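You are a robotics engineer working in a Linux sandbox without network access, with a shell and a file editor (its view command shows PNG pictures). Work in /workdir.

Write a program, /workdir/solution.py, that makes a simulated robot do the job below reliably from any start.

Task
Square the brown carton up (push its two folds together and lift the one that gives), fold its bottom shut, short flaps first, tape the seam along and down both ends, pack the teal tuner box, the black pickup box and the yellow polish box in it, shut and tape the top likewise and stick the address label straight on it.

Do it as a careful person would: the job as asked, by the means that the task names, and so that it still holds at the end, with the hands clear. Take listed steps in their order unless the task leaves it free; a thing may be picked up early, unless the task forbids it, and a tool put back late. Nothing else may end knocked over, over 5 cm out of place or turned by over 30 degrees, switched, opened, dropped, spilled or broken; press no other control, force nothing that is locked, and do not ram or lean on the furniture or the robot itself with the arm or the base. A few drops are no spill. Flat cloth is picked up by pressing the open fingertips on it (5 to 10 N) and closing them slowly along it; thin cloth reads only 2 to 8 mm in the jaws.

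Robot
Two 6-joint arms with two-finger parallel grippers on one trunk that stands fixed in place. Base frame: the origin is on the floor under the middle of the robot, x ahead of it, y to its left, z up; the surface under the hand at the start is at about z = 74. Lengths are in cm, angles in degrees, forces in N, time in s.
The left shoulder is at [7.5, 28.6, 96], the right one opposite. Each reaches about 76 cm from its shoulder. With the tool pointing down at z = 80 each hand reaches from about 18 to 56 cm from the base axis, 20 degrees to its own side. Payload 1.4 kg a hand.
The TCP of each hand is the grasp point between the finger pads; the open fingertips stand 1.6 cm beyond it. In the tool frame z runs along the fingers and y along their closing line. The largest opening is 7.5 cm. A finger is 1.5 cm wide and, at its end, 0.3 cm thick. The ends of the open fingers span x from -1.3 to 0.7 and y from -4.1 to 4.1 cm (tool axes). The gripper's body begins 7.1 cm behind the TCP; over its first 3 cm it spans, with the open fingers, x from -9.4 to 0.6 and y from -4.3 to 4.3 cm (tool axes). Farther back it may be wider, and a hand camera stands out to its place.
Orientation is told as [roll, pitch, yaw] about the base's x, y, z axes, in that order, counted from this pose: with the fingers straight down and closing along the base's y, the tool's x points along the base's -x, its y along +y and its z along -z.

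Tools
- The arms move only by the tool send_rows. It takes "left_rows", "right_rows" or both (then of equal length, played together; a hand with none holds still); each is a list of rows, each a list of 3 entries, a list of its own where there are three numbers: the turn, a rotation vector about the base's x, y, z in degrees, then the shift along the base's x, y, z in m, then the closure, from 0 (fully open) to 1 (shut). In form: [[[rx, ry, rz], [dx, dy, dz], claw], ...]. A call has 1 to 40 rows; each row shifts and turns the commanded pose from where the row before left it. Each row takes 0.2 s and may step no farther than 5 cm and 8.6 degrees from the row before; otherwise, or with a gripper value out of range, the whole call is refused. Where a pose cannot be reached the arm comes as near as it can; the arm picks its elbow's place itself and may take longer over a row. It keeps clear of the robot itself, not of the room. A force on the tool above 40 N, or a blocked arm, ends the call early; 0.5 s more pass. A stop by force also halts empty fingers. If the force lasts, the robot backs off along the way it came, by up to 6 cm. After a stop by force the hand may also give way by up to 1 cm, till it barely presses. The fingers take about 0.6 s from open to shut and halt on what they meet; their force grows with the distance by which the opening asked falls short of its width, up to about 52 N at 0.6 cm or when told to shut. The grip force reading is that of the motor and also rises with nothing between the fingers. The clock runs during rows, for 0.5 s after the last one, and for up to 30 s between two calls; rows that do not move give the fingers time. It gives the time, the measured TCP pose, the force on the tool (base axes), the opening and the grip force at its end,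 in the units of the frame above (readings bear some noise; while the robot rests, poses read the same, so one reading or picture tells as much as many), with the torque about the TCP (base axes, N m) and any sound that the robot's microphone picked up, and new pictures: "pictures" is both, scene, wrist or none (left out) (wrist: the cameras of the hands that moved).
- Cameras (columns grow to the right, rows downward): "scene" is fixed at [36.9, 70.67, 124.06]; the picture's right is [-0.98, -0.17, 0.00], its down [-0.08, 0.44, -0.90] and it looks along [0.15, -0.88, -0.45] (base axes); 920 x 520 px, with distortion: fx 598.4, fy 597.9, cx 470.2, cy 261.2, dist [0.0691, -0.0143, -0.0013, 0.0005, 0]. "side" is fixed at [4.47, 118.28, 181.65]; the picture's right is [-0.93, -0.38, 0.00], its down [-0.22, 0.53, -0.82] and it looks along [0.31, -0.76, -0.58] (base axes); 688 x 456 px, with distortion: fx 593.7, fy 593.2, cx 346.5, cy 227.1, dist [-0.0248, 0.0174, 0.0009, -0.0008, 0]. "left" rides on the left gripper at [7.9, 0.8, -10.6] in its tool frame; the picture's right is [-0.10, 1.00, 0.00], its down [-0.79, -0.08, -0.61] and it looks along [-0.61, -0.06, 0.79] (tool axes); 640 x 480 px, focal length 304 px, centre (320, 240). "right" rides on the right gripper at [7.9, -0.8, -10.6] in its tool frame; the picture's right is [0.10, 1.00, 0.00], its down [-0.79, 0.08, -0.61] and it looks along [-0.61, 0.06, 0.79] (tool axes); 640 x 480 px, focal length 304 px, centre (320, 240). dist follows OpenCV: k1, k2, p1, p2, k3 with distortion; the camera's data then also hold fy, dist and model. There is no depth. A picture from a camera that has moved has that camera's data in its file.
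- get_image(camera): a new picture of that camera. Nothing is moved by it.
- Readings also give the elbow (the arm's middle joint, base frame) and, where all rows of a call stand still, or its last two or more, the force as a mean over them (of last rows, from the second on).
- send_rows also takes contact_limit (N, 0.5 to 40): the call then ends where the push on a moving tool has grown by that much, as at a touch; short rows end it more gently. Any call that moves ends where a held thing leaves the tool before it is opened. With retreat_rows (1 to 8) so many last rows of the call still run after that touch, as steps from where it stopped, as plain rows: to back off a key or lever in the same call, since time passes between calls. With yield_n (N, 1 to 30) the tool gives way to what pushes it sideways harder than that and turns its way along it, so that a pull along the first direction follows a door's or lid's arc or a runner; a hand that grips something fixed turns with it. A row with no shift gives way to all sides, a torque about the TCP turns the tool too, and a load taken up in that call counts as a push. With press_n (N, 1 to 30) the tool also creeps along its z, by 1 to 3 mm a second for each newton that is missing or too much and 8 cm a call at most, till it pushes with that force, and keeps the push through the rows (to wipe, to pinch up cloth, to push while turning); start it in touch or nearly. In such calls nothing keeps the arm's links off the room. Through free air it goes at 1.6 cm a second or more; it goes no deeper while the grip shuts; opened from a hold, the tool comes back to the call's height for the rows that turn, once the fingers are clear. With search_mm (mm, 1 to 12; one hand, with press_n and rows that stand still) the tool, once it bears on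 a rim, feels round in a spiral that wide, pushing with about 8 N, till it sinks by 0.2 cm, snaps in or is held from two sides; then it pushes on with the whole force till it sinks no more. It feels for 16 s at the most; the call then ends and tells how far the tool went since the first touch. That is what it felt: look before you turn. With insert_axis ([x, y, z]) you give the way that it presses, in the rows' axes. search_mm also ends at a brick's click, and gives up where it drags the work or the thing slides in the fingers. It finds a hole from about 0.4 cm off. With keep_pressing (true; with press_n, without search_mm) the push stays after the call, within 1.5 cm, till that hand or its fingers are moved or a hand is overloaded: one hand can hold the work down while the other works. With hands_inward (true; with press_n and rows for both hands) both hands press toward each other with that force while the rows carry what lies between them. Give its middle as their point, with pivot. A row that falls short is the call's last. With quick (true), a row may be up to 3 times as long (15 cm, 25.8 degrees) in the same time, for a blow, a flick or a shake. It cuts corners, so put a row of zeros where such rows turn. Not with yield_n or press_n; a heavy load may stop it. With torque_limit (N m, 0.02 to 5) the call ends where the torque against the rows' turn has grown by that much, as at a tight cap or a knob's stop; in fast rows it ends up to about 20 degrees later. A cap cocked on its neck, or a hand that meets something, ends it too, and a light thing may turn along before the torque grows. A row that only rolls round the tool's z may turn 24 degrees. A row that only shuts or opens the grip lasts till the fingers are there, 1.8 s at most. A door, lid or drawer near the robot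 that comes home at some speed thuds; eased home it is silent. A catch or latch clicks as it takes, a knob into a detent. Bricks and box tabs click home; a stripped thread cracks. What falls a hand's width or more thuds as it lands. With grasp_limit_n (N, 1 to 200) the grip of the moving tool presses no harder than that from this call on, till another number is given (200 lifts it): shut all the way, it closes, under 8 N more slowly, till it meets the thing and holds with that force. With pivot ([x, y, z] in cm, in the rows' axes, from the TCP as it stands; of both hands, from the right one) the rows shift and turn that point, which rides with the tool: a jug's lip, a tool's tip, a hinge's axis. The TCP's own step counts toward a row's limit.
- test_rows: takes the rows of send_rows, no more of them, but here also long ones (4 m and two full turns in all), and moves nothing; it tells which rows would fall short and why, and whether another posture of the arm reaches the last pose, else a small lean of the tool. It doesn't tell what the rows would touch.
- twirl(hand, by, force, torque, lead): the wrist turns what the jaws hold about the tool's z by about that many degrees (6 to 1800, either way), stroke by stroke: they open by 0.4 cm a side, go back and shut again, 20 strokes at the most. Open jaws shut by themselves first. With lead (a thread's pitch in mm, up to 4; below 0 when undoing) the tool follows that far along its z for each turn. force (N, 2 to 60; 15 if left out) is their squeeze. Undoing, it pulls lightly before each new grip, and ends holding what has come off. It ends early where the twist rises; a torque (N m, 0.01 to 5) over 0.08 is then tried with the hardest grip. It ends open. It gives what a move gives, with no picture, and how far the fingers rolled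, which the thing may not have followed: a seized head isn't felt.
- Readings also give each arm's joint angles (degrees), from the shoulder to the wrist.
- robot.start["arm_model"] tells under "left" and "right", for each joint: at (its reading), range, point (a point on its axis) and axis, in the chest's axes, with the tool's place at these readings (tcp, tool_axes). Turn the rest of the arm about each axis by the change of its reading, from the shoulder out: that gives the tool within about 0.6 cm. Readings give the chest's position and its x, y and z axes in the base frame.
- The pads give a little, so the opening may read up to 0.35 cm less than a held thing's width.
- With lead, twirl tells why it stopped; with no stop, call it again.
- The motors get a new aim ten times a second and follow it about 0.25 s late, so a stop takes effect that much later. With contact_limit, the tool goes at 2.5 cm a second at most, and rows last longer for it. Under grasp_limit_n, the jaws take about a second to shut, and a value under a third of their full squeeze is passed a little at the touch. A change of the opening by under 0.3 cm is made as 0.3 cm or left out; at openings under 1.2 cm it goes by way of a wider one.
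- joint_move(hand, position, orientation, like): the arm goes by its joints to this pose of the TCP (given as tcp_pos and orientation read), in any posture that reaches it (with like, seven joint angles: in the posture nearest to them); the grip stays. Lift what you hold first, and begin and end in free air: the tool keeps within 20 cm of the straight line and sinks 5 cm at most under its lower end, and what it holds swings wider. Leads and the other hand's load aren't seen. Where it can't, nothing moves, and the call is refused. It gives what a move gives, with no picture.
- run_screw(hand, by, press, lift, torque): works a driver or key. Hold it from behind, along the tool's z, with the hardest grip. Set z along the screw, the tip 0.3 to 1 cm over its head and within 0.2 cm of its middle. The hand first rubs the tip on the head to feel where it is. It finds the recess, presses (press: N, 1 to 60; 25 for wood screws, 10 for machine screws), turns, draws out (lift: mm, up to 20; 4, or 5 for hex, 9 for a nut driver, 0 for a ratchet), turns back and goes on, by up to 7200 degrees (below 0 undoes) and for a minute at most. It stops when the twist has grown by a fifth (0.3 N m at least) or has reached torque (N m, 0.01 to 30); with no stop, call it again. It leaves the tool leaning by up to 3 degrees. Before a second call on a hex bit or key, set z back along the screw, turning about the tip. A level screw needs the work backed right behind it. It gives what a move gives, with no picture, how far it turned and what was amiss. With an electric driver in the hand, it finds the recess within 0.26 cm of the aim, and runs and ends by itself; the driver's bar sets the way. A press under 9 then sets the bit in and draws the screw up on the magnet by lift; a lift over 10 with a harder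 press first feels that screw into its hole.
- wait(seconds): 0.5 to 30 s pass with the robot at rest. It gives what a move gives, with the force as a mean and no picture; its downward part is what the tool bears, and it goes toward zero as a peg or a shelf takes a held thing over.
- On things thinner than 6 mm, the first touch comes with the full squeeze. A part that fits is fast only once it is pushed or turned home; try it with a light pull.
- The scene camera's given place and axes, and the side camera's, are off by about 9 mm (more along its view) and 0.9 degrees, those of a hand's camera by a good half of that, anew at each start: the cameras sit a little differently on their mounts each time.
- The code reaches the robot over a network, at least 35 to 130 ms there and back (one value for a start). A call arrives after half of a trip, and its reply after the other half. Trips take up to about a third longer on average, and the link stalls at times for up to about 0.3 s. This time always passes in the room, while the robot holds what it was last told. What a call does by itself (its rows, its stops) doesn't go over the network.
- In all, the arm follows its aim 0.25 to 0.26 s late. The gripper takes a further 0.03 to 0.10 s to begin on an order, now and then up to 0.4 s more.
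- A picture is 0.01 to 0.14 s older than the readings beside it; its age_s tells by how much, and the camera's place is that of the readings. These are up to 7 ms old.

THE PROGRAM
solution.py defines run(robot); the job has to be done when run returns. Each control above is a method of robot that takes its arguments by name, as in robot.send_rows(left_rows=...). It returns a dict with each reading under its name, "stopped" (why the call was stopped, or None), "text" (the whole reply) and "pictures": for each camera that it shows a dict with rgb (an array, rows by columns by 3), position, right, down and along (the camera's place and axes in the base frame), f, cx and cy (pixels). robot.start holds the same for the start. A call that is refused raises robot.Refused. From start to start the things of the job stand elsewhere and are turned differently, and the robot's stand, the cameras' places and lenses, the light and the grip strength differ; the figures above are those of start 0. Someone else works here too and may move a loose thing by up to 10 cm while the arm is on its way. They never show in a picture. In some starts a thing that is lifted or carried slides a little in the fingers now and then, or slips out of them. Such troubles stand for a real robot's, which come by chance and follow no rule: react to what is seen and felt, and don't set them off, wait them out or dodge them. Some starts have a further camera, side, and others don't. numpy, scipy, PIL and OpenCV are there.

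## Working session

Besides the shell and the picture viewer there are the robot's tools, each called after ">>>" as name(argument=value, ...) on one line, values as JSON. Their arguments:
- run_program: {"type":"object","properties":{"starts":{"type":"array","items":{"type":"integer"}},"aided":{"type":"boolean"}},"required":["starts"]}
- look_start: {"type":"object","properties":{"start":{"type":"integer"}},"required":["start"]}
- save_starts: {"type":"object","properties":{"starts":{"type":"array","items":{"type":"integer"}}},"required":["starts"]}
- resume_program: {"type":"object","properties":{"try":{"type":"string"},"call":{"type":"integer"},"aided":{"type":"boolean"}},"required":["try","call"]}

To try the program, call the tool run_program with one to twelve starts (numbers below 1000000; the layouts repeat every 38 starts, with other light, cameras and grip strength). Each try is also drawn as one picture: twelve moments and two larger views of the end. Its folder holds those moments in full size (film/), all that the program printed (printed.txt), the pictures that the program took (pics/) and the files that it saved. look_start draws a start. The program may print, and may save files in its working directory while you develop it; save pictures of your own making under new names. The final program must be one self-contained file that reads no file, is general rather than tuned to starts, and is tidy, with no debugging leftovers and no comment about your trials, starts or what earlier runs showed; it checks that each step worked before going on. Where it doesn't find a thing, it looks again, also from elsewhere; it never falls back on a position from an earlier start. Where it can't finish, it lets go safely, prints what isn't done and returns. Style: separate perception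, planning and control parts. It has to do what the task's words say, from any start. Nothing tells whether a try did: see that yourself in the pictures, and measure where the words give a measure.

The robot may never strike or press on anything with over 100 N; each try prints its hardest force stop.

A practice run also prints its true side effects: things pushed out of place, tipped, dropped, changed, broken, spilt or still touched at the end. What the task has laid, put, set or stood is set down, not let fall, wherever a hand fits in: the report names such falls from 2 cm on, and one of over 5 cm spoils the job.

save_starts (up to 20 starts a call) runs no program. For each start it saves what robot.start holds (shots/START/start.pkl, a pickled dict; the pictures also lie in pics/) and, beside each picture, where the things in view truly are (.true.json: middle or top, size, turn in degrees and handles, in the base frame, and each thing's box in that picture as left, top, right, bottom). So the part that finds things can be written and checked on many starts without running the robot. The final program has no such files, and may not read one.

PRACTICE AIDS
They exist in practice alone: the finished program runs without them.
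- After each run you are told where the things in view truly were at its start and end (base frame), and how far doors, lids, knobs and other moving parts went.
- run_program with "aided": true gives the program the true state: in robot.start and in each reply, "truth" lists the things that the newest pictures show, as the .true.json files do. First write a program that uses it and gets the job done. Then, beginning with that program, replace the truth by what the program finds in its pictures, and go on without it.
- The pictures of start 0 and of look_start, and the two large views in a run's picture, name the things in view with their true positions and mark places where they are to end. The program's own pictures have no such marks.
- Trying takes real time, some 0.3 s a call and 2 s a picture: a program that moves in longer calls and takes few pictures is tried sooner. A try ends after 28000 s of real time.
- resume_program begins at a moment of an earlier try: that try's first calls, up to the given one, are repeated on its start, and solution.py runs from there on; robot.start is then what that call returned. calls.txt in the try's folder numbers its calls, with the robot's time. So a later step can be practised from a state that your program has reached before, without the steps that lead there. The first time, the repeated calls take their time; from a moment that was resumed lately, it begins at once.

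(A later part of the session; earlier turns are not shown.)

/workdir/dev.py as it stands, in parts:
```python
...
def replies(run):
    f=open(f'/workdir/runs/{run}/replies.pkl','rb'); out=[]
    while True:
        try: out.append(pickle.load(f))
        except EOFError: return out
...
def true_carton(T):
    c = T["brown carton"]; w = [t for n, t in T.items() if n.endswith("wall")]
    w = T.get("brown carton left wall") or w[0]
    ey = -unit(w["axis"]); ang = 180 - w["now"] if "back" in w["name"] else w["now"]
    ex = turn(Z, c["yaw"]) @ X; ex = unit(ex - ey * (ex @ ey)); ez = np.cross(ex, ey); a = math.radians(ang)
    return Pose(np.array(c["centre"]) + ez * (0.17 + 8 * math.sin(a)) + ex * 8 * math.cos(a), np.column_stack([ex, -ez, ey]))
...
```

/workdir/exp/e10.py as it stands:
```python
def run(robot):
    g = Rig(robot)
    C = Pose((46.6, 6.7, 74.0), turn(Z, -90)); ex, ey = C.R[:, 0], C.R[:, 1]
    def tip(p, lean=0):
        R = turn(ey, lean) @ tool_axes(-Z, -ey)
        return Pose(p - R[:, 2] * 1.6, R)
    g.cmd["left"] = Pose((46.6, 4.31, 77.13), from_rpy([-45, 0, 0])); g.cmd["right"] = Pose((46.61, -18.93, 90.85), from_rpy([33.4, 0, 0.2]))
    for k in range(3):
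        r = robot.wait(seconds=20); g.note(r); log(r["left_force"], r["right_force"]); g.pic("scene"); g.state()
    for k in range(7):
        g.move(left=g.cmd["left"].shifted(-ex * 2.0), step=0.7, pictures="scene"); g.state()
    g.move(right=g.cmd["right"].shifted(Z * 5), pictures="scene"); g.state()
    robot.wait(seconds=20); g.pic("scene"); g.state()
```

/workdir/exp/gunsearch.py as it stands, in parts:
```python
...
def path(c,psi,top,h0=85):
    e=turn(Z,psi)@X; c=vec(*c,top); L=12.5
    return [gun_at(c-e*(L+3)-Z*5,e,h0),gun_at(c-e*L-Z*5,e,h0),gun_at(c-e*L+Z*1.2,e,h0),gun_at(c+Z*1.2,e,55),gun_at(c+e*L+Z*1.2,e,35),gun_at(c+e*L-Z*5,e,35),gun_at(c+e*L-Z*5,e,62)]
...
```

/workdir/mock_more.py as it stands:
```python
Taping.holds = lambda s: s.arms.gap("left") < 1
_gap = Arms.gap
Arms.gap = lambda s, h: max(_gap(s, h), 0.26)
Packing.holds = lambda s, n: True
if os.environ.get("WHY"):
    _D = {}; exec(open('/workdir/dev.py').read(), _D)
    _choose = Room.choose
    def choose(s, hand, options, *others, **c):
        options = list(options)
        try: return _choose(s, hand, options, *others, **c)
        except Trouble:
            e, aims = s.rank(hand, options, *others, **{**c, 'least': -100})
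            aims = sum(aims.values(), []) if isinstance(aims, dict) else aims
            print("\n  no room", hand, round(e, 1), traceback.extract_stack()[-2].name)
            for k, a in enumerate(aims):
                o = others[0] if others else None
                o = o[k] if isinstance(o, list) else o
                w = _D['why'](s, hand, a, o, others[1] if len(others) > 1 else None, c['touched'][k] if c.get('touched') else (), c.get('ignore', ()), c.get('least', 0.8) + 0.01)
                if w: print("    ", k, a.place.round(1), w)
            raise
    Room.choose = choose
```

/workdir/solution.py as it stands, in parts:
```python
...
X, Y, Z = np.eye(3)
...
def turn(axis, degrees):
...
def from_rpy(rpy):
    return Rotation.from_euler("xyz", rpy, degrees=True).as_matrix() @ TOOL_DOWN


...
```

View /workdir/runs/086_start14/film.png

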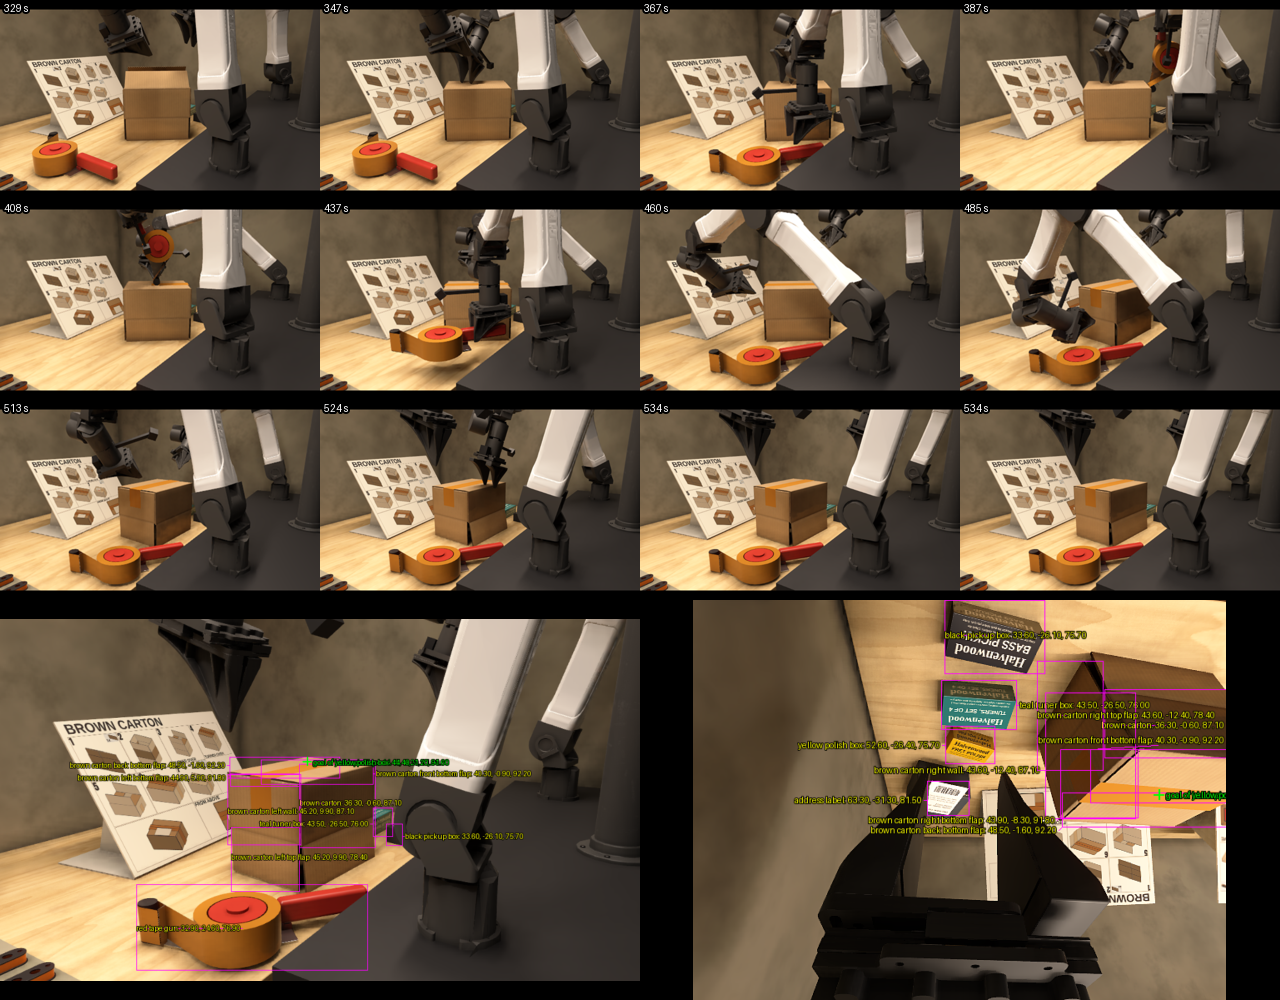

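```bash
cd /workdir && cat > /tmp/t5.py <<'E'
import sys; sys.path.insert(0,'/workdir')
from dev import *
np.set_printoptions(precision=1,suppress=True,linewidth=220)
run=sys.argv[1]; a,b=int(sys.argv[2]),int(sys.argv[3])
for n,r,T in replies(run):
    if a<=n<=b:
        c=T['brown carton']; print(n,round(r['t']),c['centre'],c['yaw'],c.get('tilt'),'n',c['n'],'| L',r['left_force'],r['left_orientation'],'R',r['right_force'],r['right_orientation'],r.get('heard'))
E
python3 /tmp/t5.py 086_start14 236 246; ls exp; ls runs/064*/
```

```text
236 490 [34.1, -0.7, 87.1] -94.0 90 n 236 | L [2.3, 1.6, -1.3] [20.7, 50.7, 101.4] R [-0.7, -0.3, 0.7] [3.3, 52.3, -91.2] None
237 491 [34.1, -0.7, 87.1] -94.0 90 n 237 | L [2.5, 0.6, -1.6] [20.7, 50.7, 101.4] R [-1.7, 1.0, 1.6] [2.6, 52.2, -91.4] None
238 492 [34.1, -0.7, 87.1] -94.0 90 n 238 | L [2.0, 1.3, -2.4] [20.7, 50.7, 101.4] R [-1.2, 0.6, 1.1] [2.6, 52.2, -91.4] None
239 494 [34.1, -0.4, 87.1] -94.0 90 n 239 | L [2.4, 7.2, 0.6] [21.5, 52.8, 102.6] R [-0.5, -6.6, -0.3] [3.0, 53.5, -90.6] None
240 496 [34.1, -0.2, 87.1] -94.0 90 n 240 | L [-2.5, 7.8, 0.8] [21.0, 52.9, 102.2] R [-3.4, -7.6, 1.1] [1.9, 53.5, -91.5] None
241 497 [34.1, -0.2, 87.1] -94.0 90 n 241 | L [-1.0, 10.2, -2.1] [21.5, 52.8, 102.6] R [-0.6, -8.5, -2.0] [1.9, 53.5, -91.5] None
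242 501 [34.0, -0.3, 87.1] -94.0 90 n 242 | L [-4.0, 8.2, 0.9] [21.0, 53.0, 102.1] R [-5.0, -7.5, 2.1] [2.5, 53.5, -90.9] None
243 503 [34.0, -0.3, 87.1] -94.0 90 n 243 | L [-4.6, 7.6, 0.3] [21.0, 52.9, 102.0] R [-4.7, -7.1, 0.8] [2.3, 53.5, -91.0] None
244 504 [34.0, -0.3, 87.1] -94.0 90 n 244 | L [-5.0, 6.9, 0.8] [21.3, 52.8, 102.3] R [-4.5, -7.2, 1.3] [2.2, 53.5, -91.1] None
245 507 [34.1, -0.3, 87.1] -94.0 90 n 245 | L [-5.1, -1.1, 1.5] [20.5, 51.3, 101.5] R [-2.8, 1.1, 1.7] [2.5, 52.0, -91.3] None
246 510 [34.1, -0.3, 87.1] -94.0 90 n 246 | L [3.9, 0.7, 0.6] [-40.6, 18.4, 29.3] R [-2.3, 0.6, 0.9] [2.5, 52.0, -91.3] None
all.py
clampsee.py
ctl0.py
e1.py
e10.py
e11.py
e12.py
e13.py
e14.py
e15.py
e16.py
e17.py
e18.py
e2.py
e20.py
e21.py
e22.py
e23.py
e24.py
e25.py
e26.py
e27.py
e28.py
e29.py
e3.py
e30.py
e31.py
e32.py
e33.py
e34.py
e35.py
e36.py
e37.py
e38.py
e4.py
e40.py
e41.py
e42.py
e43.py
e44.py
e45.py
e5.py
e6.py
e7.py
e8.py
e9.py
flipsearch.py
gunsearch.py
last_patch.py
lib1.py
lib2.py
lib3.py
lib4.py
lib5.py
pinch1.py
pinchmap.py
rear.py
scan3.py
scan4.py
src_ctx10
tubefit.py
calls.txt
film
film.png
log.txt
pics
printed.txt
replies.pkl
solution.py
```

```bash
cd /workdir && grep -n "def flip\|def clamp\|def carry\|def plan_flip\|def turn_over\|def plan_clamp\|def run" runs/064*/solution.py; sed -n '/^def run/,$p' runs/064*/solution.py | head -40; head -50 runs/064*/log.txt | cut -c1-250
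```

```text
692:def clamp_options(hand, lines):
727:def turn_over_lines(carton, goal):
899:    def carrying(self, hand, q):
1023:    def clamp(self, lines):
1186:def run(robot):
def run(robot):
    spy, room, arms = dev_rig(robot); blocks35(room); eyes = TrueEyes(spy, arms); room.set_gun(PARK)
    K = eyes.carton(above=5.5); spy.state("right")
    for n in BOXES:
        if n in spy.truth: eyes.box(n)
    H, T = Handling(arms, eyes), Taping(arms, eyes)
    H.clamp(turn_over_lines(K.pose, Pose((42, 2, 0), turn(Z, 38))))
    K = eyes.carton()
    if abs(K.pose.p[2] - 79.3) > 1 and robot.__class__.__name__ != "Robot0": return
    arms.travel("left", REST["left"]); arms.travel("right", REST["right"]); spy.state("right"); spy.state("left")
    for n in BOXES: eyes.box(n)
    for n in BOXES: H.pack(K, n)
    eyes.carton()
   carton [37.9, 5.8, 87.1] -146.1 90 wall 89.6 B [90.0, 90.0, 90.0, 90.3] T [1.0, -0.0, -0.1, None]
carton at [42.41 -1.01 87.1 ] 33.9
   carton [37.9, 5.8, 87.1] -146.1 90 wall 89.6 B [90.0, 90.0, 90.0, 90.3] T [1.0, -0.0, -0.1, None]
#5 t375 l tip [53.34  8.87 82.31] [14. 54. 96.] F [ 2.  1. -1.] gap 0.0 
#6 t382 r tip [28.53 -7.06 83.6 ] [-54. -45. 147.] F [0. 2. 2.] gap 0.0 
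#7 t383 l tip [51.33  7.71 82.28] [14. 54. 96.] F [ 6.  1. -2.] gap 0.0 
#7 t383 r tip [30.74 -5.57 83.75] [-55. -45. 148.] F [-3. -0.  1.] gap 0.0 
#8 t384 l tip [51.46  7.78 82.36] [14. 54. 96.] F [-4. -0.  0.] gap 0.0 
#8 t384 r tip [30.73 -5.64 83.62] [-55. -45. 147.] F [ 2.  2. -3.] gap 0.0 
#9 t384 l tip [51.37  7.86 82.15] [15. 54. 97.] F [-0.  0. -0.] gap 0.0 
#10 t386 l tip [50.55  7.5  82.16] [16. 54. 97.] F [-0.  3. -0.] gap 0.0 
#10 t386 r tip [31.7  -5.57 83.69] [-55. -44. 146.] F [-7. -3. -2.] gap 0.0 
#11 t387 l tip [51.31  6.23 84.47] [16. 54. 97.] F [ 4.  4. -2.] gap 0.0 
#11 t387 r tip [32.46 -6.92 86.05] [-55. -44. 146.] F [-4. -4. -1.] gap 0.0 
   carton [39.6, 3.3, 91.0] -144.1 105 wall 89.6 B [90.0, 90.0, 90.0, 90.3] T [1.0, -0.0, -0.1, None]
#13 t389 l tip [52.42  4.66 86.34] [16. 54. 96.] F [-1.  4.  0.] gap 0.0 
#13 t389 r tip [33.59 -8.47 87.8 ] [-55. -44. 146.] F [-6. -2. -3.] gap 0.0 
   carton [41.6, 0.3, 93.9] -144.1 121 wall 89.6 B [89.9, 89.9, 90.0, 90.2] T [1.0, -0.0, -0.1, None]
#15 t390 l tip [52.99  3.76 87.12] [16. 54. 97.] F [-2.  4. -0.] gap 0.0 
#15 t390 r tip [34.   -9.25 88.52] [-54. -44. 146.] F [-6. -0. -3.] gap 0.0 
   carton [48.1, -8.8, 85.1] -144.1 103 wall 89.6 B [89.9, 89.9, 90.0, 90.2] T [1.0, -0.0, -0.1, 1.2]
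#17 t391 l tip [53.05  3.65 88.59] [16. 54. 97.] F [12.  3. -1.] gap 0.0 
#17 t391 r tip [34.08 -9.33 90.01] [-54. -44. 146.] F [-4. -2. -3.] gap 0.0 
   carton [48.3, -9.2, 87.3] -144.1 111 wall 89.6 B [89.9, 89.9, 90.0, 90.2] T [1.0, -0.0, -0.1, 1.2]
#19 t395 l tip [44.5  17.38 88.33] [ 16.  53. 101.] F [ 9.  5. -1.] gap 0.0 
#19 t395 r tip [26.66  2.79 89.73] [-54. -44. 148.] F [-4. -5.  2.] gap 0.0 
   carton [40.9, 4.0, 88.6] -140.1 123 wall 89.6 B [89.9, 89.9, 90.0, 90.2] T [1.0, -0.0, -0.1, 1.2]
#21 t396 l tip [46.2  15.33 86.77] [ 15.  54. 100.] F [1. 4. 0.] gap 0.0 
#21 t396 r tip [28.35  0.85 88.18] [-54. -44. 149.] F [-6. -3.  3.] gap 0.0 
   carton [42.5, 2.0, 86.7] -140.1 120 wall 89.6 B [89.8, 89.8, 90.0, 90.2] T [1.0, -0.0, -0.1, 1.2]
#23 t398 l tip [48.49 12.38 85.82] [ 16.  54. 101.] F [0. 3. 1.] gap 0.0 
#23 t398 r tip [30.7  -2.11 87.34] [-54. -44. 149.] F [-8. -5.  0.] gap 0.0 
   carton [44.8, -0.7, 84.4] -140.1 109 wall 89.6 B [89.8, 89.8, 90.0, 90.2] T [1.0, -0.0, -0.1, 1.2]
#25 t399 l tip [50.47  9.8  84.26] [ 15.  54. 100.] F [1. 4. 1.] gap 0.0 
#25 t399 r tip [32.53 -4.56 85.72] [-55. -44. 150.] F [-8. -5. -0.] gap 0.0 
   carton [46.4, -2.8, 81.3] -140.1 97 wall 89.6 B [89.8, 89.8, 90.0, 90.1] T [1.0, -0.0, -0.1, 1.2]
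#27 t401 l tip [51.99  7.71 82.99] [ 16.  55. 101.] F [0. 4. 4.] gap 0.0 
#27 t401 r tip [33.69 -6.06 84.34] [-56. -44. 152.] F [-8. -4.  4.] gap 0.0 
   carton [47.1, -3.8, 79.2] -140.1 90 wall 89.6 B [89.8, 89.8, 90.0, 90.1] T [1.0, -0.0, -0.1, 1.2]
#29 t403 l tip [54.58  9.87 82.56] [ 15.  54. 101.] F [-6. -1.  1.] gap 0.0 
#29 t403 r tip [30.8  -8.25 83.62] [-54. -46. 151.] F [ 1. -0. -2.] gap 0.0 
   carton [47.1, -3.9, 79.2] -141.1 90 wall 89.6 B [89.7, 89.8, 90.0, 90.0] T [1.0, -0.0, -0.1, 1.2]
carton at [41.93  2.42 79.2 ] 38.9
#31 t407 l tip [ 30.5   23.95 100.31] [ -0. -10.  -0.] F [3. 0. 1.] gap 0.0 
#32 t412 r tip [ 30.37 -24.03 100.45] [ -0. -10.   0.] F [ 0. -0. -2.] gap 0.0 
   carton [47.1, -3.9, 79.2] -141.1 90 wall 89.6 B [89.7, 89.8, 90.0, 90.0] T [1.0, -0.0, -0.1, 1.2]
   carton [47.1, -3.9, 79.2] -141.1 90 wall 89.6 B [89.7, 89.8, 90.0, 90.0] T [1.0, -0.0, -0.1, 1.2]
pack teal tuner box grasp [0.  0.  0.9] [ 0.34  0.   -0.94] 1.53 1.24 [  0.  -20.  -98.1]
#35 t416 r tip [ 41.58 -39.48  80.53] [ -0. -20. -98.] F [-4. -1.  0.] gap 7.2 
#36 t418 r tip [ 41.7  -39.51  75.61] [ -0. -20. -98.] F [ 0. -0.  2.] gap 7.2 
```

```bash
cd /workdir && cat src/b_body.py src/f_plan.py
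```

```text
# ---------------------------------------------------------------- the robot's shape

FINGER_PROFILE = vec((-6.6, -5.0, -3.5, -2.1, -0.8, 0.4, 1.6), (-9.5, -7.6, -5.6, -4.3, -3.0, -2.1, -1.3),
                     (2.4, 2.2, 1.6, 1.1, 0.63, 0.45, 0.25))
FINGER_SECTIONS = [(z, *(np.interp(z, FINGER_PROFILE[0], row) for row in FINGER_PROFILE[1:])) for z in np.linspace(1.6, -6.6, 12)]
FINGER_OUTLINE = np.array([(x, side * depth, z, side / 2) for z, low, thick in FINGER_SECTIONS
                           for x in np.linspace(low, 0.7, int(2.6 - low / 4)) for depth in (0.0, thick) for side in (-1, 1)])
HOUSING = np.array(
    [(x, y, z) for x in np.linspace(-9.4, 0.6, 9) for y in np.linspace(-4.3, 4.3, 8) for z in (-7.1, -8.6, -10.1)
     if abs(y) > 4 or abs(x + 4.4) > 4]
    + [(-4.4 + 3 * math.cos(a), 3 * math.sin(a), z) for a in np.arange(8) * math.pi / 4 for z in (-12.5, -15, -17.5, -20)]
    + [(x, y, z) for x, z in ((9.6, -11.0), (8.3, -9.5), (8.3, -12.6), (6.8, -11.0)) for y in (-1.8, -0.6, 0.6, 1.8)]
    + [(x, 0.0, -11.0) for x in (1.8, 3.0, 4.2, 5.4)])
HAND_BULK = np.array([(-6.5, 0, -8.6, 4.6), (-2.0, 0, -8.6, 4.6), (-4.4, 0, -14, 3.5), (8.3, 0, -11, 2.3), (4, 0, -11, 2)])
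FOREARM_BULK = np.array([(0, y, 0, 5.0) for y in (-3.8, 0, 3.8)] + [(-6, y, 2.5, 3.4) for y in (-1.5, 1.5)]
                        + [(-6, 0, z, 3.5) for z in (6, 9, 12, 15, 18, 21)])
WRIST_BULK = np.array([(0, 0, 0, 4.2), (-3, 0, 4, 3.6), (0, 0, WRIST_LINK, 3.3), (-4, 0, WRIST_LINK, 3.5), (-7, 0, WRIST_LINK, 3.6)])
FULL_GAP = 7.5
FINGERTIP = vec(-0.3, 0.0, 1.6)
FINGER_TAPER = np.maximum(1.0, 6.0 / (1.601 - FINGER_OUTLINE[:, 2]))


class Block:
    """An oriented box: the pose of its middle and its size."""

    def __init__(self, pose, size):
        self.pose = pose
        self.size = np.array(size, float)

    def on(self, pose):
        return type(self)(pose @ self.pose, self.size)

    def corners(self):
        return self.pose(np.array(list(itertools.product((-0.5, 0.5), repeat=3))) * self.size)

    def distances(self, points):
        """Signed distances of points."""
        d = np.abs((points - self.pose.p) @ self.pose.R) - self.size / 2
        return np.sqrt((np.maximum(d, 0) ** 2).sum(axis=-1)) + np.minimum(d.max(axis=-1), 0)

    def crossed(self, points, eye):
        """Whether the block lies between points and an eye."""
        start, half = (points - self.pose.p) @ self.pose.R, np.maximum(self.size / 2 - 0.03, 0.005)
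        way = (eye - self.pose.p) @ self.pose.R - start + 1e-9
        near, far = (-np.sign(way) * half - start) / way, (np.sign(way) * half - start) / way
        return np.maximum(near.max(axis=1), 0) < np.minimum(far.min(axis=1), 1)


class Drum(Block):
    """The cylinder that stands in a block."""

    def distances(self, points):
        local = (points - self.pose.p) @ self.pose.R
        out, up = np.hypot(local[..., 0], local[..., 1]) - self.size[0] / 2, np.abs(local[..., 2]) - self.size[2] / 2
        return np.hypot(np.maximum(out, 0), np.maximum(up, 0)) + np.minimum(np.maximum(out, up), 0)


CARRIAGE = Block(Pose((-4.3, 0, -8.15)), (10.2, 10.6, 3.7))


def placed(balls, pose):
    return np.column_stack([pose(balls[:, :3]), balls[:, 3]])


class Posture:
    """An arm at given joint angles: its outline, and balls that fill it."""

    def __init__(self, hand, q, gap, load=None):
        self.hand, self.q = hand, q
        shoulder, elbow, wrist, centre, self.tool = arm_points(hand, q)
        forearm = Pose(elbow, turn(Z, -SIDE[hand] * q[0]) @ turn(Y, q[1] + q[2]))
        link = Pose(wrist, forearm.R @ turn(Y, q[3]))
        links = np.vstack([placed(FOREARM_BULK, forearm), placed(WRIST_BULK, link)])
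        fingers = FINGER_OUTLINE[:, :3] + np.outer(FINGER_OUTLINE[:, 3], Y * gap)
        points = self.tool(np.vstack([fingers, HOUSING]))
        load = np.zeros((0, 4)) if load is None else load
        hand_balls, load = placed(HAND_BULK, self.tool), placed(load, self.tool)
        self.upper_arm = np.array([(*(shoulder + (elbow - shoulder) * t), 4.0) for t in np.linspace(-0.2, 0.9, 9)])
        self.outline = np.vstack([np.column_stack([points, np.zeros(len(points))]), links, load])
        self.front = np.vstack([np.column_stack([points[:len(fingers)], np.full(len(fingers), 0.1)]), hand_balls, load])
        self.bulk = np.vstack([self.front, links, self.upper_arm])


class Sweep:
    """The space that an arm fills in several postures."""

    def __init__(self, postures):
        self.bulk = np.vstack([posture.bulk for posture in postures])


def ball_gap(some, others):
    return float((cdist(some[:, :3], others[:, :3]) - some[:, None, 3] - others[None, :, 3]).min())


# ---------------------------------------------------------------- planning: room for the arms

JOINT_STIFFNESS = vec(330, 380, 400, 18, 11.5, 11.5)
JOINT_GIVE = np.degrees(1 / JOINT_STIFFNESS) + GEAR_GIVE
BODY = [Block(Pose((-1, 0, 86)), (37.6, 120, 8.4)), Block(Pose((0, 0, 100)), (12, 12, 120))]
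WAY_LOW, WAY_HIGH = vec(-90, -50, 30, -85, 6, -114), vec(130, 114, 171, 85, 174, 114)


class Trouble(Exception):
    """A step could not be done."""


class Halted(Trouble):
    """An arm was stopped, or lost what it held."""


class Aim:
    """Where a tool is to be, with what force one of its points is to push there, and how wide its jaws stand."""

    def __init__(self, pose, push=(0, 0, 0), point=FINGERTIP, gap=None):
        self.pose, self.push, self.point, self.gap = pose, np.array(push, float), np.array(point, float), gap

    @classmethod
    def at(cls, place, axes, point=FINGERTIP, push=(0, 0, 0), gap=None):
        return cls(Pose(place - axes @ point, axes), push, point, gap)

    @property
    def place(self):
        return self.pose(self.point)

    def changed(self, **parts):
        return Aim(**{**vars(self), **parts})

    def away(self, shift):
        """The same aim, shifted and pushing on nothing."""
        return self.changed(pose=self.pose.shifted(shift), push=(0, 0, 0))

    def closed_on_point(self, gap):
        """The same aim with the jaws narrower, the finger that has its point staying in place."""
        return Aim.at(self.place, self.pose.R, self.point - Y * np.sign(self.point[1]) * (self.gap - gap) / 2, self.push, gap)

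    def toward(self, other, s):
        def between(a, b):
            return a + s * (b - a)

        gap = other.gap if self.gap is None or other.gap is None else between(self.gap, other.gap)
        return Aim.at(between(self.place, other.place), self.pose.toward(other.pose, s).R, between(self.point, other.point),
                      between(self.push, other.push), gap)

    def posture(self, hand, load=None):
        return Posture(hand, inverse(hand, self.pose), self.gap or 0.0, load)

    def margin(self, hand):
        """Degrees by which the joints stay inside their ranges, also with what they have to be commanded on for the push."""
        margin = joint_margin(hand, self.pose)
        if margin < 0 or not self.push.any():
            return margin
        q = inverse(hand, self.pose)
        q = q + joint_torques(hand, q, self.push, self.place) * JOINT_GIVE
        return min(margin, (q - JOINT_LOW).min() + 3, (JOINT_HIGH - q).min() + 3)


class Room:
    """The obstacles round the arms, and free ways between them."""

    def __init__(self):
        self.blocks = {"table": [Block(Pose((60, 0, TABLE_Z - 20)), (200, 200, 40))]}
        self.random = np.random.default_rng(0)

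    def put(self, name, pose):
        self.blocks[name] = [block.on(pose) for block in THINGS[name].blocks]

    def having(self, name, blocks):
        """Another room, in which one thing takes up other blocks."""
        room = Room()
        room.blocks = {**self.blocks, name: blocks}
        return room

    def bound(self, table, leaflet, gun):
        """Notes the wall at the table's right end, the instruction board, and the other work that lies beyond the tape gun."""
        near, right, _ = table.corners()[0]
        beyond = Pose((near + 33, gun.p[1] + 59, TABLE_Z))
        self.blocks["surroundings"] = [Block(Pose((50, right - 21, 100)), (200, 40, 200)), Block(beyond, (66, 100, 8)),
                                       Block(leaflet @ LEAFLET.pose @ Pose(X * 3), LEAFLET.size + X * 6),
                                       Block(beyond @ LEAFLET.pose @ Pose(X * 3), (6, 100, 30))]

    def obstacles(self, ignore=()):
        return [block for name, blocks in self.blocks.items() if name not in ignore for block in blocks]

    def space(self, points, ignore=()):
        """Least distance of some points from what stands on and about the table."""
        return float(min(block.distances(points).min() for block in self.obstacles(("table", *ignore)) + BODY))

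    def clearance(self, posture, other=None, ignore=(), touched=()):
        """Least distance of an arm from the obstacles, itself and the other arm. Fingertips may meet touched blocks."""
        points, radii = posture.outline[:, :3], posture.outline[:, 3]
        gaps = [(block.distances(points) - radii).min() for block in self.obstacles(ignore)]
        body = min((block.distances(points) - radii).min() for block in BODY)
        gaps.append(min(body + 1.0, 8 * body + 1.0))
        for block in touched:
            distances = block.distances(points) - radii
            distances[:len(FINGER_TAPER)] = np.where(FINGER_TAPER > 10, 10, distances[:len(FINGER_TAPER)] * FINGER_TAPER)
            gaps.append(distances.min())
        gaps.append(ball_gap(posture.front, posture.upper_arm) - 1.5)
        if other is not None:
            gaps.append(ball_gap(posture.bulk, other.bulk))
        return float(min(gaps))

    def ease(self, hand, aim, other=None, load=None, ignore=(), touched=()):
        """How well an arm takes an aim: its clearance in cm, or less where a joint nears its end."""
        reach = aim.margin(hand) / 5
        if reach < 0.6:
            return reach - 5
        room = self.clearance(aim.posture(hand, load), other, ignore, touched)
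        return min(reach, room, 3.0) + 0.05 * min(reach, 7.0) + 0.05 * min(room, 6.0)

    def rank(self, hand, options, others=None, load=None, ignore=(), touched=None, least=0.8, enough=4.0):
        """Of options (penalty, aims in a list or in named stages) the one that the arm takes with most ease: that ease and its aims."""
        best, chosen = -math.inf, (-math.inf, None)
        for penalty, stages in options:
            worst, aims = enough, sum(stages.values(), []) if isinstance(stages, dict) else stages
            for k in sorted(range(len(aims)), key=lambda k: -abs(2 * k - len(aims))):
                if worst - penalty <= best or worst < least:
                    break
                other = others[k] if isinstance(others, list) else others
                worst = min(worst, self.ease(hand, aims[k], other, load, ignore, touched[k] if touched else ()))
            if worst - penalty > best and worst >= least:
                best, chosen = worst - penalty, (worst, stages)
        return chosen

    def choose(self, hand, options, *others, **conditions):
        aims = self.rank(hand, options, *others, **conditions)[1]
        if aims is None:
            raise Trouble(f"the {hand} hand has no room to work")
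        return aims

    def route(self, hand, start, goal, gap, other=None, load=None, ignore=()):
        """Joint angles of the corners of a free way from start to goal; it keeps a margin, less so near its ends."""
        def room_at(q):
            return self.clearance(Posture(hand, q, gap, load), other, ignore)

        def free(a, b, margin):
            count = int(np.abs(b - a).max() / 3) + 1
            for k in sorted(range(1, count + 1), key=lambda k: -(k & -k)):
                q = a + (b - a) * k / count
                if room_at(q) < min([margin] + [have + margin / 30 * np.abs(q - end).max() for end, have in ends]):
                    return False
            return True

        ends = [(q, room_at(q) - 0.2) for q in (start, goal)]
        for margin in (2.5, 1.4, 0.6):
            way = self.explore(hand, start, goal, functools.partial(free, margin=margin))
            if way:
                return way
        raise Trouble(f"no free way for the {hand} arm")

    def explore(self, hand, start, goal, free):
        """Grows a tree of free steps from each end till they meet."""
        if free(start, goal):
            return [goal]
        trees = [[(start, None)], [(goal, None)]]
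        for attempt in range(1000):
            tree, facing = trees[attempt % 2], trees[1 - attempt % 2]
            if attempt % 4 < 2:
                node = tree[self.random.integers(len(tree))]
                target = inverse(hand, forward(hand, node[0]).shifted(self.random.normal((0, 0, 5), 4)))
            else:
                target = start + (goal - start) * self.random.random() + self.random.normal(size=6) * (15 + attempt / 20)
                node = min(tree, key=lambda item: np.linalg.norm(item[0] - target))
                target = node[0] + (target - node[0]) * self.random.choice((0.3, 1.0))
            if (np.clip(target, WAY_LOW, WAY_HIGH) != target).any() or not free(node[0], target):
                continue
            tree.append((target, node))
            nearest = min(facing, key=lambda item: np.linalg.norm(item[0] - target))
            if free(target, nearest[0]):
                way = self.branch(tree[-1])[::-1] + self.branch(nearest)
                return self.shortened(way[::-1] if attempt % 2 else way, free)[1:]
        return None

    @staticmethod
    def branch(node):
        return [node[0]] + (Room.branch(node[1]) if node[1] else [])

    @staticmethod
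    def shortened(way, free):
        for _ in range(5):
            k = 1
            while k < len(way) - 1:
                nearer = (2 * way[k] + way[k - 1] + way[k + 1]) / 4
                if free(way[k - 1], way[k + 1]):
                    del way[k]
                    continue
                if free(way[k - 1], nearer) and free(nearer, way[k + 1]):
                    way[k] = nearer
                k += 1
        return way
```

```bash
cd /workdir && cat > /tmp/t6.py <<'E'
import sys; sys.path.insert(0,'/workdir')
from dev import *
np.set_printoptions(precision=2,suppress=True,linewidth=220)
for name,o,h,s in (("064 L",(16,54,97),34,-1),("064 R",(-55,-44,146),34,1),("064 L end",(15,54,100),40,-1),("064 R end",(-55,-44,150),40,1),("086 L",(21.5,52.8,102.6),86,-1),("086 R",(3,53.5,-90.6),86,1)):
    R=from_rpy(o); print(name,(turn(Z,h)@X*s)@R, 'up',Z@R)
E
python3 /tmp/t6.py; sed -n 692,745p runs/064*/solution.py; sed -n 1023,1045p runs/064*/solution.py; grep -h "clamp " runs/07[0-6]*/log.txt | cut -c1-70 | head -40
```

```text
064 L [0.27 0.76 0.6 ] up [ 0.81  0.16 -0.57]
064 R [ 0.27 -0.74  0.61] up [-0.69 -0.59 -0.41]
064 L end [0.29 0.73 0.61] up [ 0.81  0.15 -0.57]
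064 R end [ 0.25 -0.73  0.63] up [-0.69 -0.59 -0.41]
086 L [ 0.58 -0.01  0.81] up [ 0.8   0.22 -0.56]
086 R [0.59 0.02 0.8 ] up [ 0.8   0.03 -0.59]
def clamp_options(hand, lines):
    """Ways for a shut hand to press on an end wall while the line between the hands (x) goes through a list of poses."""
    inward = -SIDE[hand] * X
    stations = ([(lines[0], out, 0) for out in (3, 0.6, -0.1)] + [(line, 0, CLAMP_FORCE) for line in lines]
                + [(lines[-1], out, 0) for out in (0, 3)])
    for lean, side, twist in itertools.product((38, 46, 30, 54), range(-75, 76, 15), range(0, 360, 20)):
        axes = turn(X, side) @ turn(Y, -SIDE[hand] * lean) @ tool_axes(inward, Y) @ turn(Z, twist)
        facing = inward @ axes
        if facing[0] > 0.2:
            corner = vec(0.7, 0.25 * np.sign(facing[1]), 1.6)
            yield abs(lean - 38) / 60 + abs(facing[1]), [
                Aim.at(line(-inward * (END_FACE + out)), line.R @ axes, corner, line.R @ inward * force, 0.0) for line, out, force in stations]


def swept_by(line):
    """The space in which the carton may turn about the line between the hands."""
    return Block(line, (2 * END_FACE, 30, 30))


def level(pose, across, height):
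    """A level line along a pose's x, at a distance across it and a height over the table."""
    place = pose(0, across, 0)
    return Pose((*place[:2], TABLE_Z + height), turn(Z, pose.yaw))


def stand_up_lines(tube, goal):
    """The lying tube, taken near its bottom end, swings upright as it is lifted. The tube's y points to that end."""
    return ([level(tube, 4.2, height) for height in (7.5, 13, 17, 19.8)]
            + [level(tube, 4.2, 19.8).toward(level(goal, 0.8, 19.8), 0.5), level(goal, 0.8, 19.8), level(goal, 0.8, 17.3)])


def shift_lines(carton, goal, height):
    return [level(carton.toward(goal, s), 0, height + lift) for s, lift in ((0, 0), (0, 1.2), (0.5, 1.2), (1, 1.2), (1, 0))]


def turn_over_lines(carton, goal):
    """The carton, taken low and to one side, rolls over as it is lifted, and is let down about the edge of its bottom."""
    rising = ((2, 9.1), (0.5, 11.5), (-1.5, 13.2), (-2.5, 14), (-2.5, 15.5))
    sinking = ((10, 15.5), (7.5, 13.7), (3.6, 12.8), (0.4, 11.2), (-2, 9.3))
    return [level(carton, *station) for station in rising] + [level(goal, *station) for station in sinking]


# ---------------------------------------------------------------- planning: folding the flaps

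CREASE_TORQUE = (31.0, 46.0)
SPAN_OFFSET = 2.4
HOLD_FORCE = 19.0


def crease_force(axis, angle, reach):
    return CREASE_TORQUE[axis] / reach * np.interp(angle, (0, 11, 60), (0, 1, 0.8))


def fold_options(carton, axis, side, stations, offsets, drag=0.0):
    def clamp(self, lines):
        """Presses the carton between both hands and takes it through the given places."""
        arms = self.arms
        touched = [[swept_by(line)] for line in lines[:1] * 3 + lines + lines[-1:] * 2]
        aims = {hand: self.room.choose(hand, clamp_options(hand, lines), ignore=("carton",), touched=touched) for hand in SIDE}

        def go(part, pace):
            if not arms.move({hand: aims[hand][part] for hand in SIDE}, pace):
                raise Trouble("the arms were stopped while they held the carton")

        for hand in SIDE:
            arms.travel(hand, aims[hand][0])
        go(1, 1.2)
        arms.settle(*SIDE)
        go(slice(2, 4), 0.4)
        for k in range(4, 3 + len(lines)): go(k, 1.0); self.eyes.peek()
        go(slice(-2, None), 0.7)

    def pack(self, carton, name):
        arms, room = self.arms, self.room
        box = self.eyes.box(name)
        others = [room.blocks[other] for other in BOXES if other != name and other in room.blocks]
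        best = None
   clamp [ 6. -4.  7.] [ 7. -0.  7.] -> [43.5 -1. ] 88 cpu 1.7
   clamp [ 6. -4.  7.] [ 7. -0.  7.] -> [43.5 -1. ] 88 cpu 1.75
   clamp [ 6. -4.  7.] [6. 1. 8.] -> [43.5 -1. ] 88 cpu 1.46
   clamp [6. 0. 8.] [4. 4. 8.] -> [43.5 -1. ] 62 cpu 1.09
   clamp [ 6. -1.  8.] [6. 0. 8.] -> [43.5 -1. ] 88 cpu 1.66
   clamp [ 7. -2.  7.] [ 6. -0.  8.] -> [38.5  2. ] 88 cpu 1.48
   clamp [ 7. -1.  7.] [ 6. -0.  8.] -> [38.5  2. ] 88 cpu 1.72
   clamp [ 5. -3.  8.] [6. 0. 8.] -> [43.5 -1. ] 88 cpu 1.17
   clamp [6. 0. 8.] [6. 1. 8.] -> [43.5 -1. ] 67 cpu 1.66
   clamp [7. 0. 7.] [6. 0. 8.] -> [43.5 -1. ] 88 cpu 1.39
   clamp [7. 0. 7.] [6. 0. 8.] -> [43.5 -1. ] 88 cpu 1.52
   clamp [7. 0. 7.] [6. 0. 8.] -> [43.5 -1. ] 88 cpu 1.56
```

```bash
cd /workdir && cat src/g_ctl.py; cat mock.py | head -45
```

```text
# ---------------------------------------------------------------- control: moving the arms

OTHER = {"left": "right", "right": "left"}
JOINT_LAG = vec(0.07, 0.12, 0.08, 0.33, 0.27, 0.32)
JOINT_DROOP = vec(-0.07, 0.13, -0.02, -0.04, -0.05, -0.05)


class Arms:
    """Moves both arms in true coordinates, by way of their models."""

    def __init__(self, robot, room):
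        self.robot, self.room, self.reply = robot, room, robot.start
        self.models = {hand: ArmModel(hand) for hand in SIDE}
        self.opening = {hand: self.gap(hand) for hand in SIDE}
        self.load = {hand: None for hand in SIDE}
        self.weight = {hand: (0.0, FINGERTIP) for hand in SIDE}
        self.command, self.aim, self.trim, self.lag = {}, {}, {}, {}
        for hand in SIDE:
            self.rebase(hand)

    def rebase(self, hand):
        """Takes the place where an arm stands as its command."""
        self.command[hand] = Pose(self.reply[hand + "_tcp_pos"], from_rpy(self.reply[hand + "_orientation"]))
        self.trim[hand], self.lag[hand] = np.zeros(6), np.zeros(6)
        self.aim[hand] = Aim(self.pose(hand), gap=self.opening[hand])

    def recalibrate(self, models):
        self.models = models
        for hand in SIDE:
            self.aim[hand] = Aim(self.pose(hand), gap=self.opening[hand])

    def readings(self, hand):
        return np.delete(np.array(self.reply[hand + "_joint angles"], float), 2)

    def angles(self, hand):
        """The readings, less what the gears give under the tool's load."""
        q = self.readings(hand)
        if not (self.weight[hand][0] or hand in self.aim and self.aim[hand].push.any()):
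            return q
        own = weight_torques(hand, q)
        borne = np.radians(inverse(hand, self.command[hand]) - q - self.lag[hand] + JOINT_DROOP) * JOINT_STIFFNESS
        return q + gear_errors(own - borne) - gear_errors(own)

    def pose(self, hand):
        return self.models[hand].tool(self.angles(hand))

    def gap(self, hand):
        return float(self.reply[hand + "_finger_gap"])

    def force(self, hand):
        return np.array(self.reply[hand + "_force"], float)

    def posture(self, hand):
        return Posture(hand, inverse(hand, self.pose(hand)), self.gap(hand), self.load[hand])

    def carrying(self, hand, q):
        weight, middle = self.weight[hand]
        return joint_torques(hand, q, Z * weight, forward(hand, q)(middle))

    def commands_for(self, hand, track):
        """The poses to command so that the soft, rubbing joints follow a list of aims."""
        commands, last = [self.command[hand]], self.models[hand].readings(self.aim[hand].pose)
        for aim in track:
            q = self.models[hand].readings(aim.pose)
            self.lag[hand], last = np.clip(self.lag[hand] + q - last, -JOINT_LAG, JOINT_LAG), q
            torques = joint_torques(hand, q, aim.push, forward(hand, q)(aim.point)) + self.carrying(hand, q)
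            q = q + torques * JOINT_GIVE + self.lag[hand] + self.trim[hand] - JOINT_DROOP
            commands.append(forward(hand, np.clip(q, JOINT_LOW + 0.7, JOINT_HIGH - 0.7)))
        return commands

    def play(self, tracks, **options):
        """Plays lists of aims, one aim a row."""
        commands = {hand: self.commands_for(hand, track) for hand, track in tracks.items()}
        rows = {hand: [] for hand in tracks}
        for k in range(len(next(iter(tracks.values())))):
            steps = {hand: (poses[k + 1].p - poses[k].p, rotvec(poses[k + 1].R @ poses[k].R.T)) for hand, poses in commands.items()}
            parts = int(max(max(np.linalg.norm(shift) / 4.8, np.linalg.norm(spin) / 8.3) for shift, spin in steps.values())) + 1
            for hand, (shift, spin) in steps.items():
                if tracks[hand][k].gap is not None:
                    self.opening[hand] = tracks[hand][k].gap
                claw = float(np.clip(1 - self.opening[hand] / FULL_GAP, 0, 1))
                rows[hand] += [[(spin / parts).tolist(), (shift / parts / 100).tolist(), claw]] * parts
        count = len(next(iter(rows.values())))
        calls = math.ceil(count / 40)
        for k in range(calls):
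            part = slice(k * count // calls, (k + 1) * count // calls)
            self.reply = self.robot.send_rows(**{hand + "_rows": rows[hand][part] for hand in rows}, **options)
            if self.reply["stopped"] or "out of reach" in self.reply["text"]:
                for hand in tracks:
                    self.opening[hand] = FULL_GAP * (1 - rows[hand][part][0][2])
                    self.rebase(hand)
                raise Halted(f"the {' or '.join(tracks)} arm was stopped")
        for hand, track in tracks.items():
            self.command[hand], self.aim[hand] = commands[hand][-1], track[-1].changed(gap=self.opening[hand])

    def move(self, goals, pace=2.5, rest=0, **options):
        """Moves along straight lines through a pose or aim, or a list of them, for each hand; pace is in cm a row."""
        goals = {hand: [g if isinstance(g, Aim) else Aim(g) for g in (goal if isinstance(goal, list) else [goal])]
                 for hand, goal in goals.items()}
        tracks = {hand: [self.aim[hand]] for hand in goals}
        for k in range(max(map(len, goals.values()))):
            legs = {hand: (tracks[hand][-1], aims[min(k, len(aims) - 1)]) for hand, aims in goals.items()}
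            length = max(max(a.pose.gap(b.pose)[0], a.pose.gap(b.pose)[1] / 3, np.linalg.norm(a.push - b.push) / 5)
                         for a, b in legs.values())
            count = max(1, math.ceil(length / pace))
            for hand, (a, b) in legs.items():
                tracks[hand] += [a.toward(b, (n + 1) / count) for n in range(count)]
        self.play({hand: track[1:] + track[-1:] * rest for hand, track in tracks.items()}, **options)

    def grip(self, hand, gap, **options):
        self.play({hand: [self.aim[hand].changed(gap=gap)] * 2}, **options)

    def withdraw(self, hand, distance):
        """Draws a hand back along its fingers."""
        aim = self.aim[hand]
        self.move({hand: aim.away(-aim.pose.R[:, 2] * distance)}, 2.0)

    def travel(self, hand, goal, ignore=(), pace=4.0):
        """Takes one arm to an aim by a free way."""
        if joint_margin(hand, goal.pose) < 1:
            raise Trouble(f"a place is out of the {hand} arm's reach")
        way = [inverse(hand, self.aim[hand].pose)]
        way += self.room.route(hand, way[0], inverse(hand, goal.pose), max(self.gap(hand), goal.gap or 0),
                               self.posture(OTHER[hand]), self.load[hand], ignore)
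        track = []
        for a, b in zip(way, way[1:]):
            shift, spin = forward(hand, a).gap(forward(hand, b))
            count = math.ceil(max(shift * 1.1, spin / 1.9, np.abs(b - a).max() / 2) / pace + 0.01)
            track += [Aim(forward(hand, a + (b - a) * (n + 1) / count)) for n in range(count)]
        track[len(track) // 3:] = [aim.changed(gap=goal.gap) for aim in track[len(track) // 3:]]
        self.trim[hand] = np.zeros(6)
        self.play({hand: track + [goal]})

    def unload(self, hand):
        self.load[hand], self.weight[hand] = None, (0.0, FINGERTIP)

    def come_off(self, hand):
        """Draws a hand out of whatever it is at. It lets go first, unless it carries something."""
        if self.gap(hand) < 1.0:
            self.unload(hand)
        with contextlib.suppress(Halted):
            self.relax(hand)
        with contextlib.suppress(Halted):
            if self.load[hand] is None and self.opening[hand] < self.gap(hand) - 0.1:
                self.grip(hand, min(FULL_GAP, self.gap(hand) + 2.0))
        aim, other = self.aim[hand], self.posture(OTHER[hand])
        ways = [unit(Z * up - aim.pose.R[:, 2] * back) for up, back in ((1, 1), (0.3, 1), (1, 0), (1, -0.5), (0, 1))]
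        goals = [aim.away(way * distance) for distance in (8, 4) for way in ways]
        for goal in sorted(goals, key=lambda goal: -min(1.5, self.room.ease(hand, goal, other, self.load[hand], [CARTON])))[:3]:
            with contextlib.suppress(Halted):
                return self.move({hand: goal}, 1.5)

    def place(self, hand):
        return self.pose(hand)(self.aim[hand].point)

    def miss(self, hand):
        return self.place(hand) - self.aim[hand].place

    def relax(self, hand):
        """Stops a hand's push, where it is."""
        self.move({hand: self.aim[hand].away(self.miss(hand))}, 1.0)

    def strain(self, hand):
        q = self.readings(hand)
        carried = np.degrees(self.carrying(hand, q) / JOINT_STIFFNESS)
        return inverse(hand, self.command[hand]) - q - carried - self.trim[hand] - self.lag[hand] + JOINT_DROOP

    def felt(self, hand):
        """The force with which the tool pushes, from how far the joints give way."""
        q = self.readings(hand)
        give = [np.degrees(joint_torques(hand, q, axis, forward(hand, q)(self.aim[hand].point)) / JOINT_STIFFNESS) for axis in (X, Y, Z)]
        return np.linalg.lstsq((np.array(give) / JOINT_LAG).T, self.strain(hand) / JOINT_LAG, rcond=None)[0]

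    def stray(self, hand):
        """By how much a hand misses its aim, other than along its push."""
        miss, push = self.miss(hand), self.aim[hand].push
        return miss - push * (push @ miss) / max(push @ push, 1e-6)

    def settle(self, *hands, within=0.15):
        """Makes up for what is left of the joints' friction and of a load's weight."""
        for _ in range(3):
            off = [hand for hand in hands if np.linalg.norm(self.stray(hand)) > within]
            if not off:
                return
            for hand in off:
                goal = self.aim[hand].pose.shifted(self.miss(hand) - self.stray(hand))
                self.trim[hand] = np.clip(self.trim[hand] + 0.7 * (inverse(hand, goal) - inverse(hand, self.pose(hand))), -4, 4)
            self.play({hand: [self.aim[hand]] for hand in off})

    def look(self, hand, slack=9):
        picture = self.robot.get_image(camera=hand)["pictures"][hand]
        in_the_way = np.vstack([self.posture(OTHER[hand]).bulk, self.posture(hand).upper_arm])
        return View(hand, picture, self.angles(hand), self.gap(hand), self.models[hand], in_the_way, slack)
#!/usr/bin/env python3
# dry run of solution.py without physics or pictures: mock.py LAYOUT...   (eyes return what is expected)
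import sys, os, pickle, numpy as np, time, glob, json
D = {}; exec(open('/workdir/dev.py').read(), D)
work = f'/tmp/mock{os.environ.get("M", "")}'; os.makedirs(work, exist_ok=True); os.chdir(work)
for lay in (D['FULL'] if sys.argv[1] == 'all' else D['FULL'][int(sys.argv[1][1])::2] if sys.argv[1][0] == 'h' else map(int, sys.argv[1:])):
    G = {'__name__': 'solution'}; exec(compile(open('/workdir/solution.py').read(), 'solution.py', 'exec'), G)
    Pose, from_rpy, to_rpy, from_rotvec, inverse, Block = (G[k] for k in 'Pose from_rpy to_rpy from_rotvec inverse Block'.split())
    r = pickle.load(open(f'/workdir/shots/{lay}/start.pkl', 'rb')); W = {k: Pose(v.p, v.R) if hasattr(v, 'R') else v for k, v in D['layout'](lay).items()}
    class Robot:
        class Refused(Exception): pass
        def __init__(s):
            s.r = dict(r, truth=[], stopped=None, text='', pictures={}); s.start = dict(s.r); s.width = {'left': 0, 'right': 0}
            s.P = {h: Pose(r[h + '_tcp_pos'], from_rpy(r[h + '_orientation'])) for h in ('left', 'right')}
        def send_rows(s, **k):
            for h in s.P:
                rows = k.get(h + '_rows')
                if not rows: continue
                assert 1 <= len(rows) <= 40
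                for w, d, c in rows:
                    assert np.linalg.norm(w) <= 8.6 and np.linalg.norm(d) <= 0.05 and 0 <= c <= 1
                    s.P[h] = Pose(s.P[h].p + 100 * np.array(d), from_rotvec(w) @ s.P[h].R)
                n = len(rows)
                s.r.update({h + '_tcp_pos': list(s.P[h].p), h + '_orientation': list(to_rpy(s.P[h].R)), h + '_joint angles': list(np.insert(inverse(h, s.P[h]), 2, 0)), h + '_finger_gap': round(7.5 * (1 - c), 2)})
            s.r['t'] += 0.2 * n + 0.6
            return dict(s.r)
        def get_image(s, camera): return dict(s.r, pictures={camera: dict(rgb=np.zeros((480, 640, 3), np.uint8), f=304, cx=320, cy=240)})
        def wait(s, **k): return dict(s.r)
    SHEAR = [int(os.environ['SHEAR'])] if 'SHEAR' in os.environ else []
    e = W.get('table', (W['tape gun'].p[0] - 20, W['tape gun'].p[1] - 77))
    G.update(match_features=lambda v: None, calibrate=lambda v, m: {h: G['ArmModel'](h) for h in G['SIDE']}, find_table=lambda v: Block(Pose((e[0] + 50, e[1] + 100, 54)), (100, 200, 40)),
             find_leaflet=lambda v, t: W.get('leaflet', Pose((e[0] + 41, e[1] + 49, 74))), find=lambda th, *a: W[[n for n, t in G['THINGS'].items() if t is th][0]],
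             tape_contrast=lambda *a: 1, fit_carton=lambda build, guess, views, states, *a: (guess, SHEAR.pop() if SHEAR and len(a[-1]) == 2 else 0, np.array([np.broadcast_to(x, 2) for x in states[0]], float), 1))
    G['Eyes'].locate = lambda s, name, views: s.places[name]
    G['Arms'].pose = lambda s, h: s.aim[h].pose if h in getattr(s, 'aim', {}) else s.models[h].tool(s.readings(h))
    G['Squaring'].spread = lambda s: 36.4; G['Carrying'].spread = lambda s: 22.3
    exec(open('/workdir/mock_more.py').read(), G)
    t = time.time(); R = Robot(); print(lay, end=' '); G['run'](R); print('    robot time', round(R.r['t'] - r['t']), 'cpu', round(time.time() - t), [l for l in open('log.txt') if l.startswith('!!')], flush=True)
    os.rename('log.txt', f'log{lay}.txt')
```

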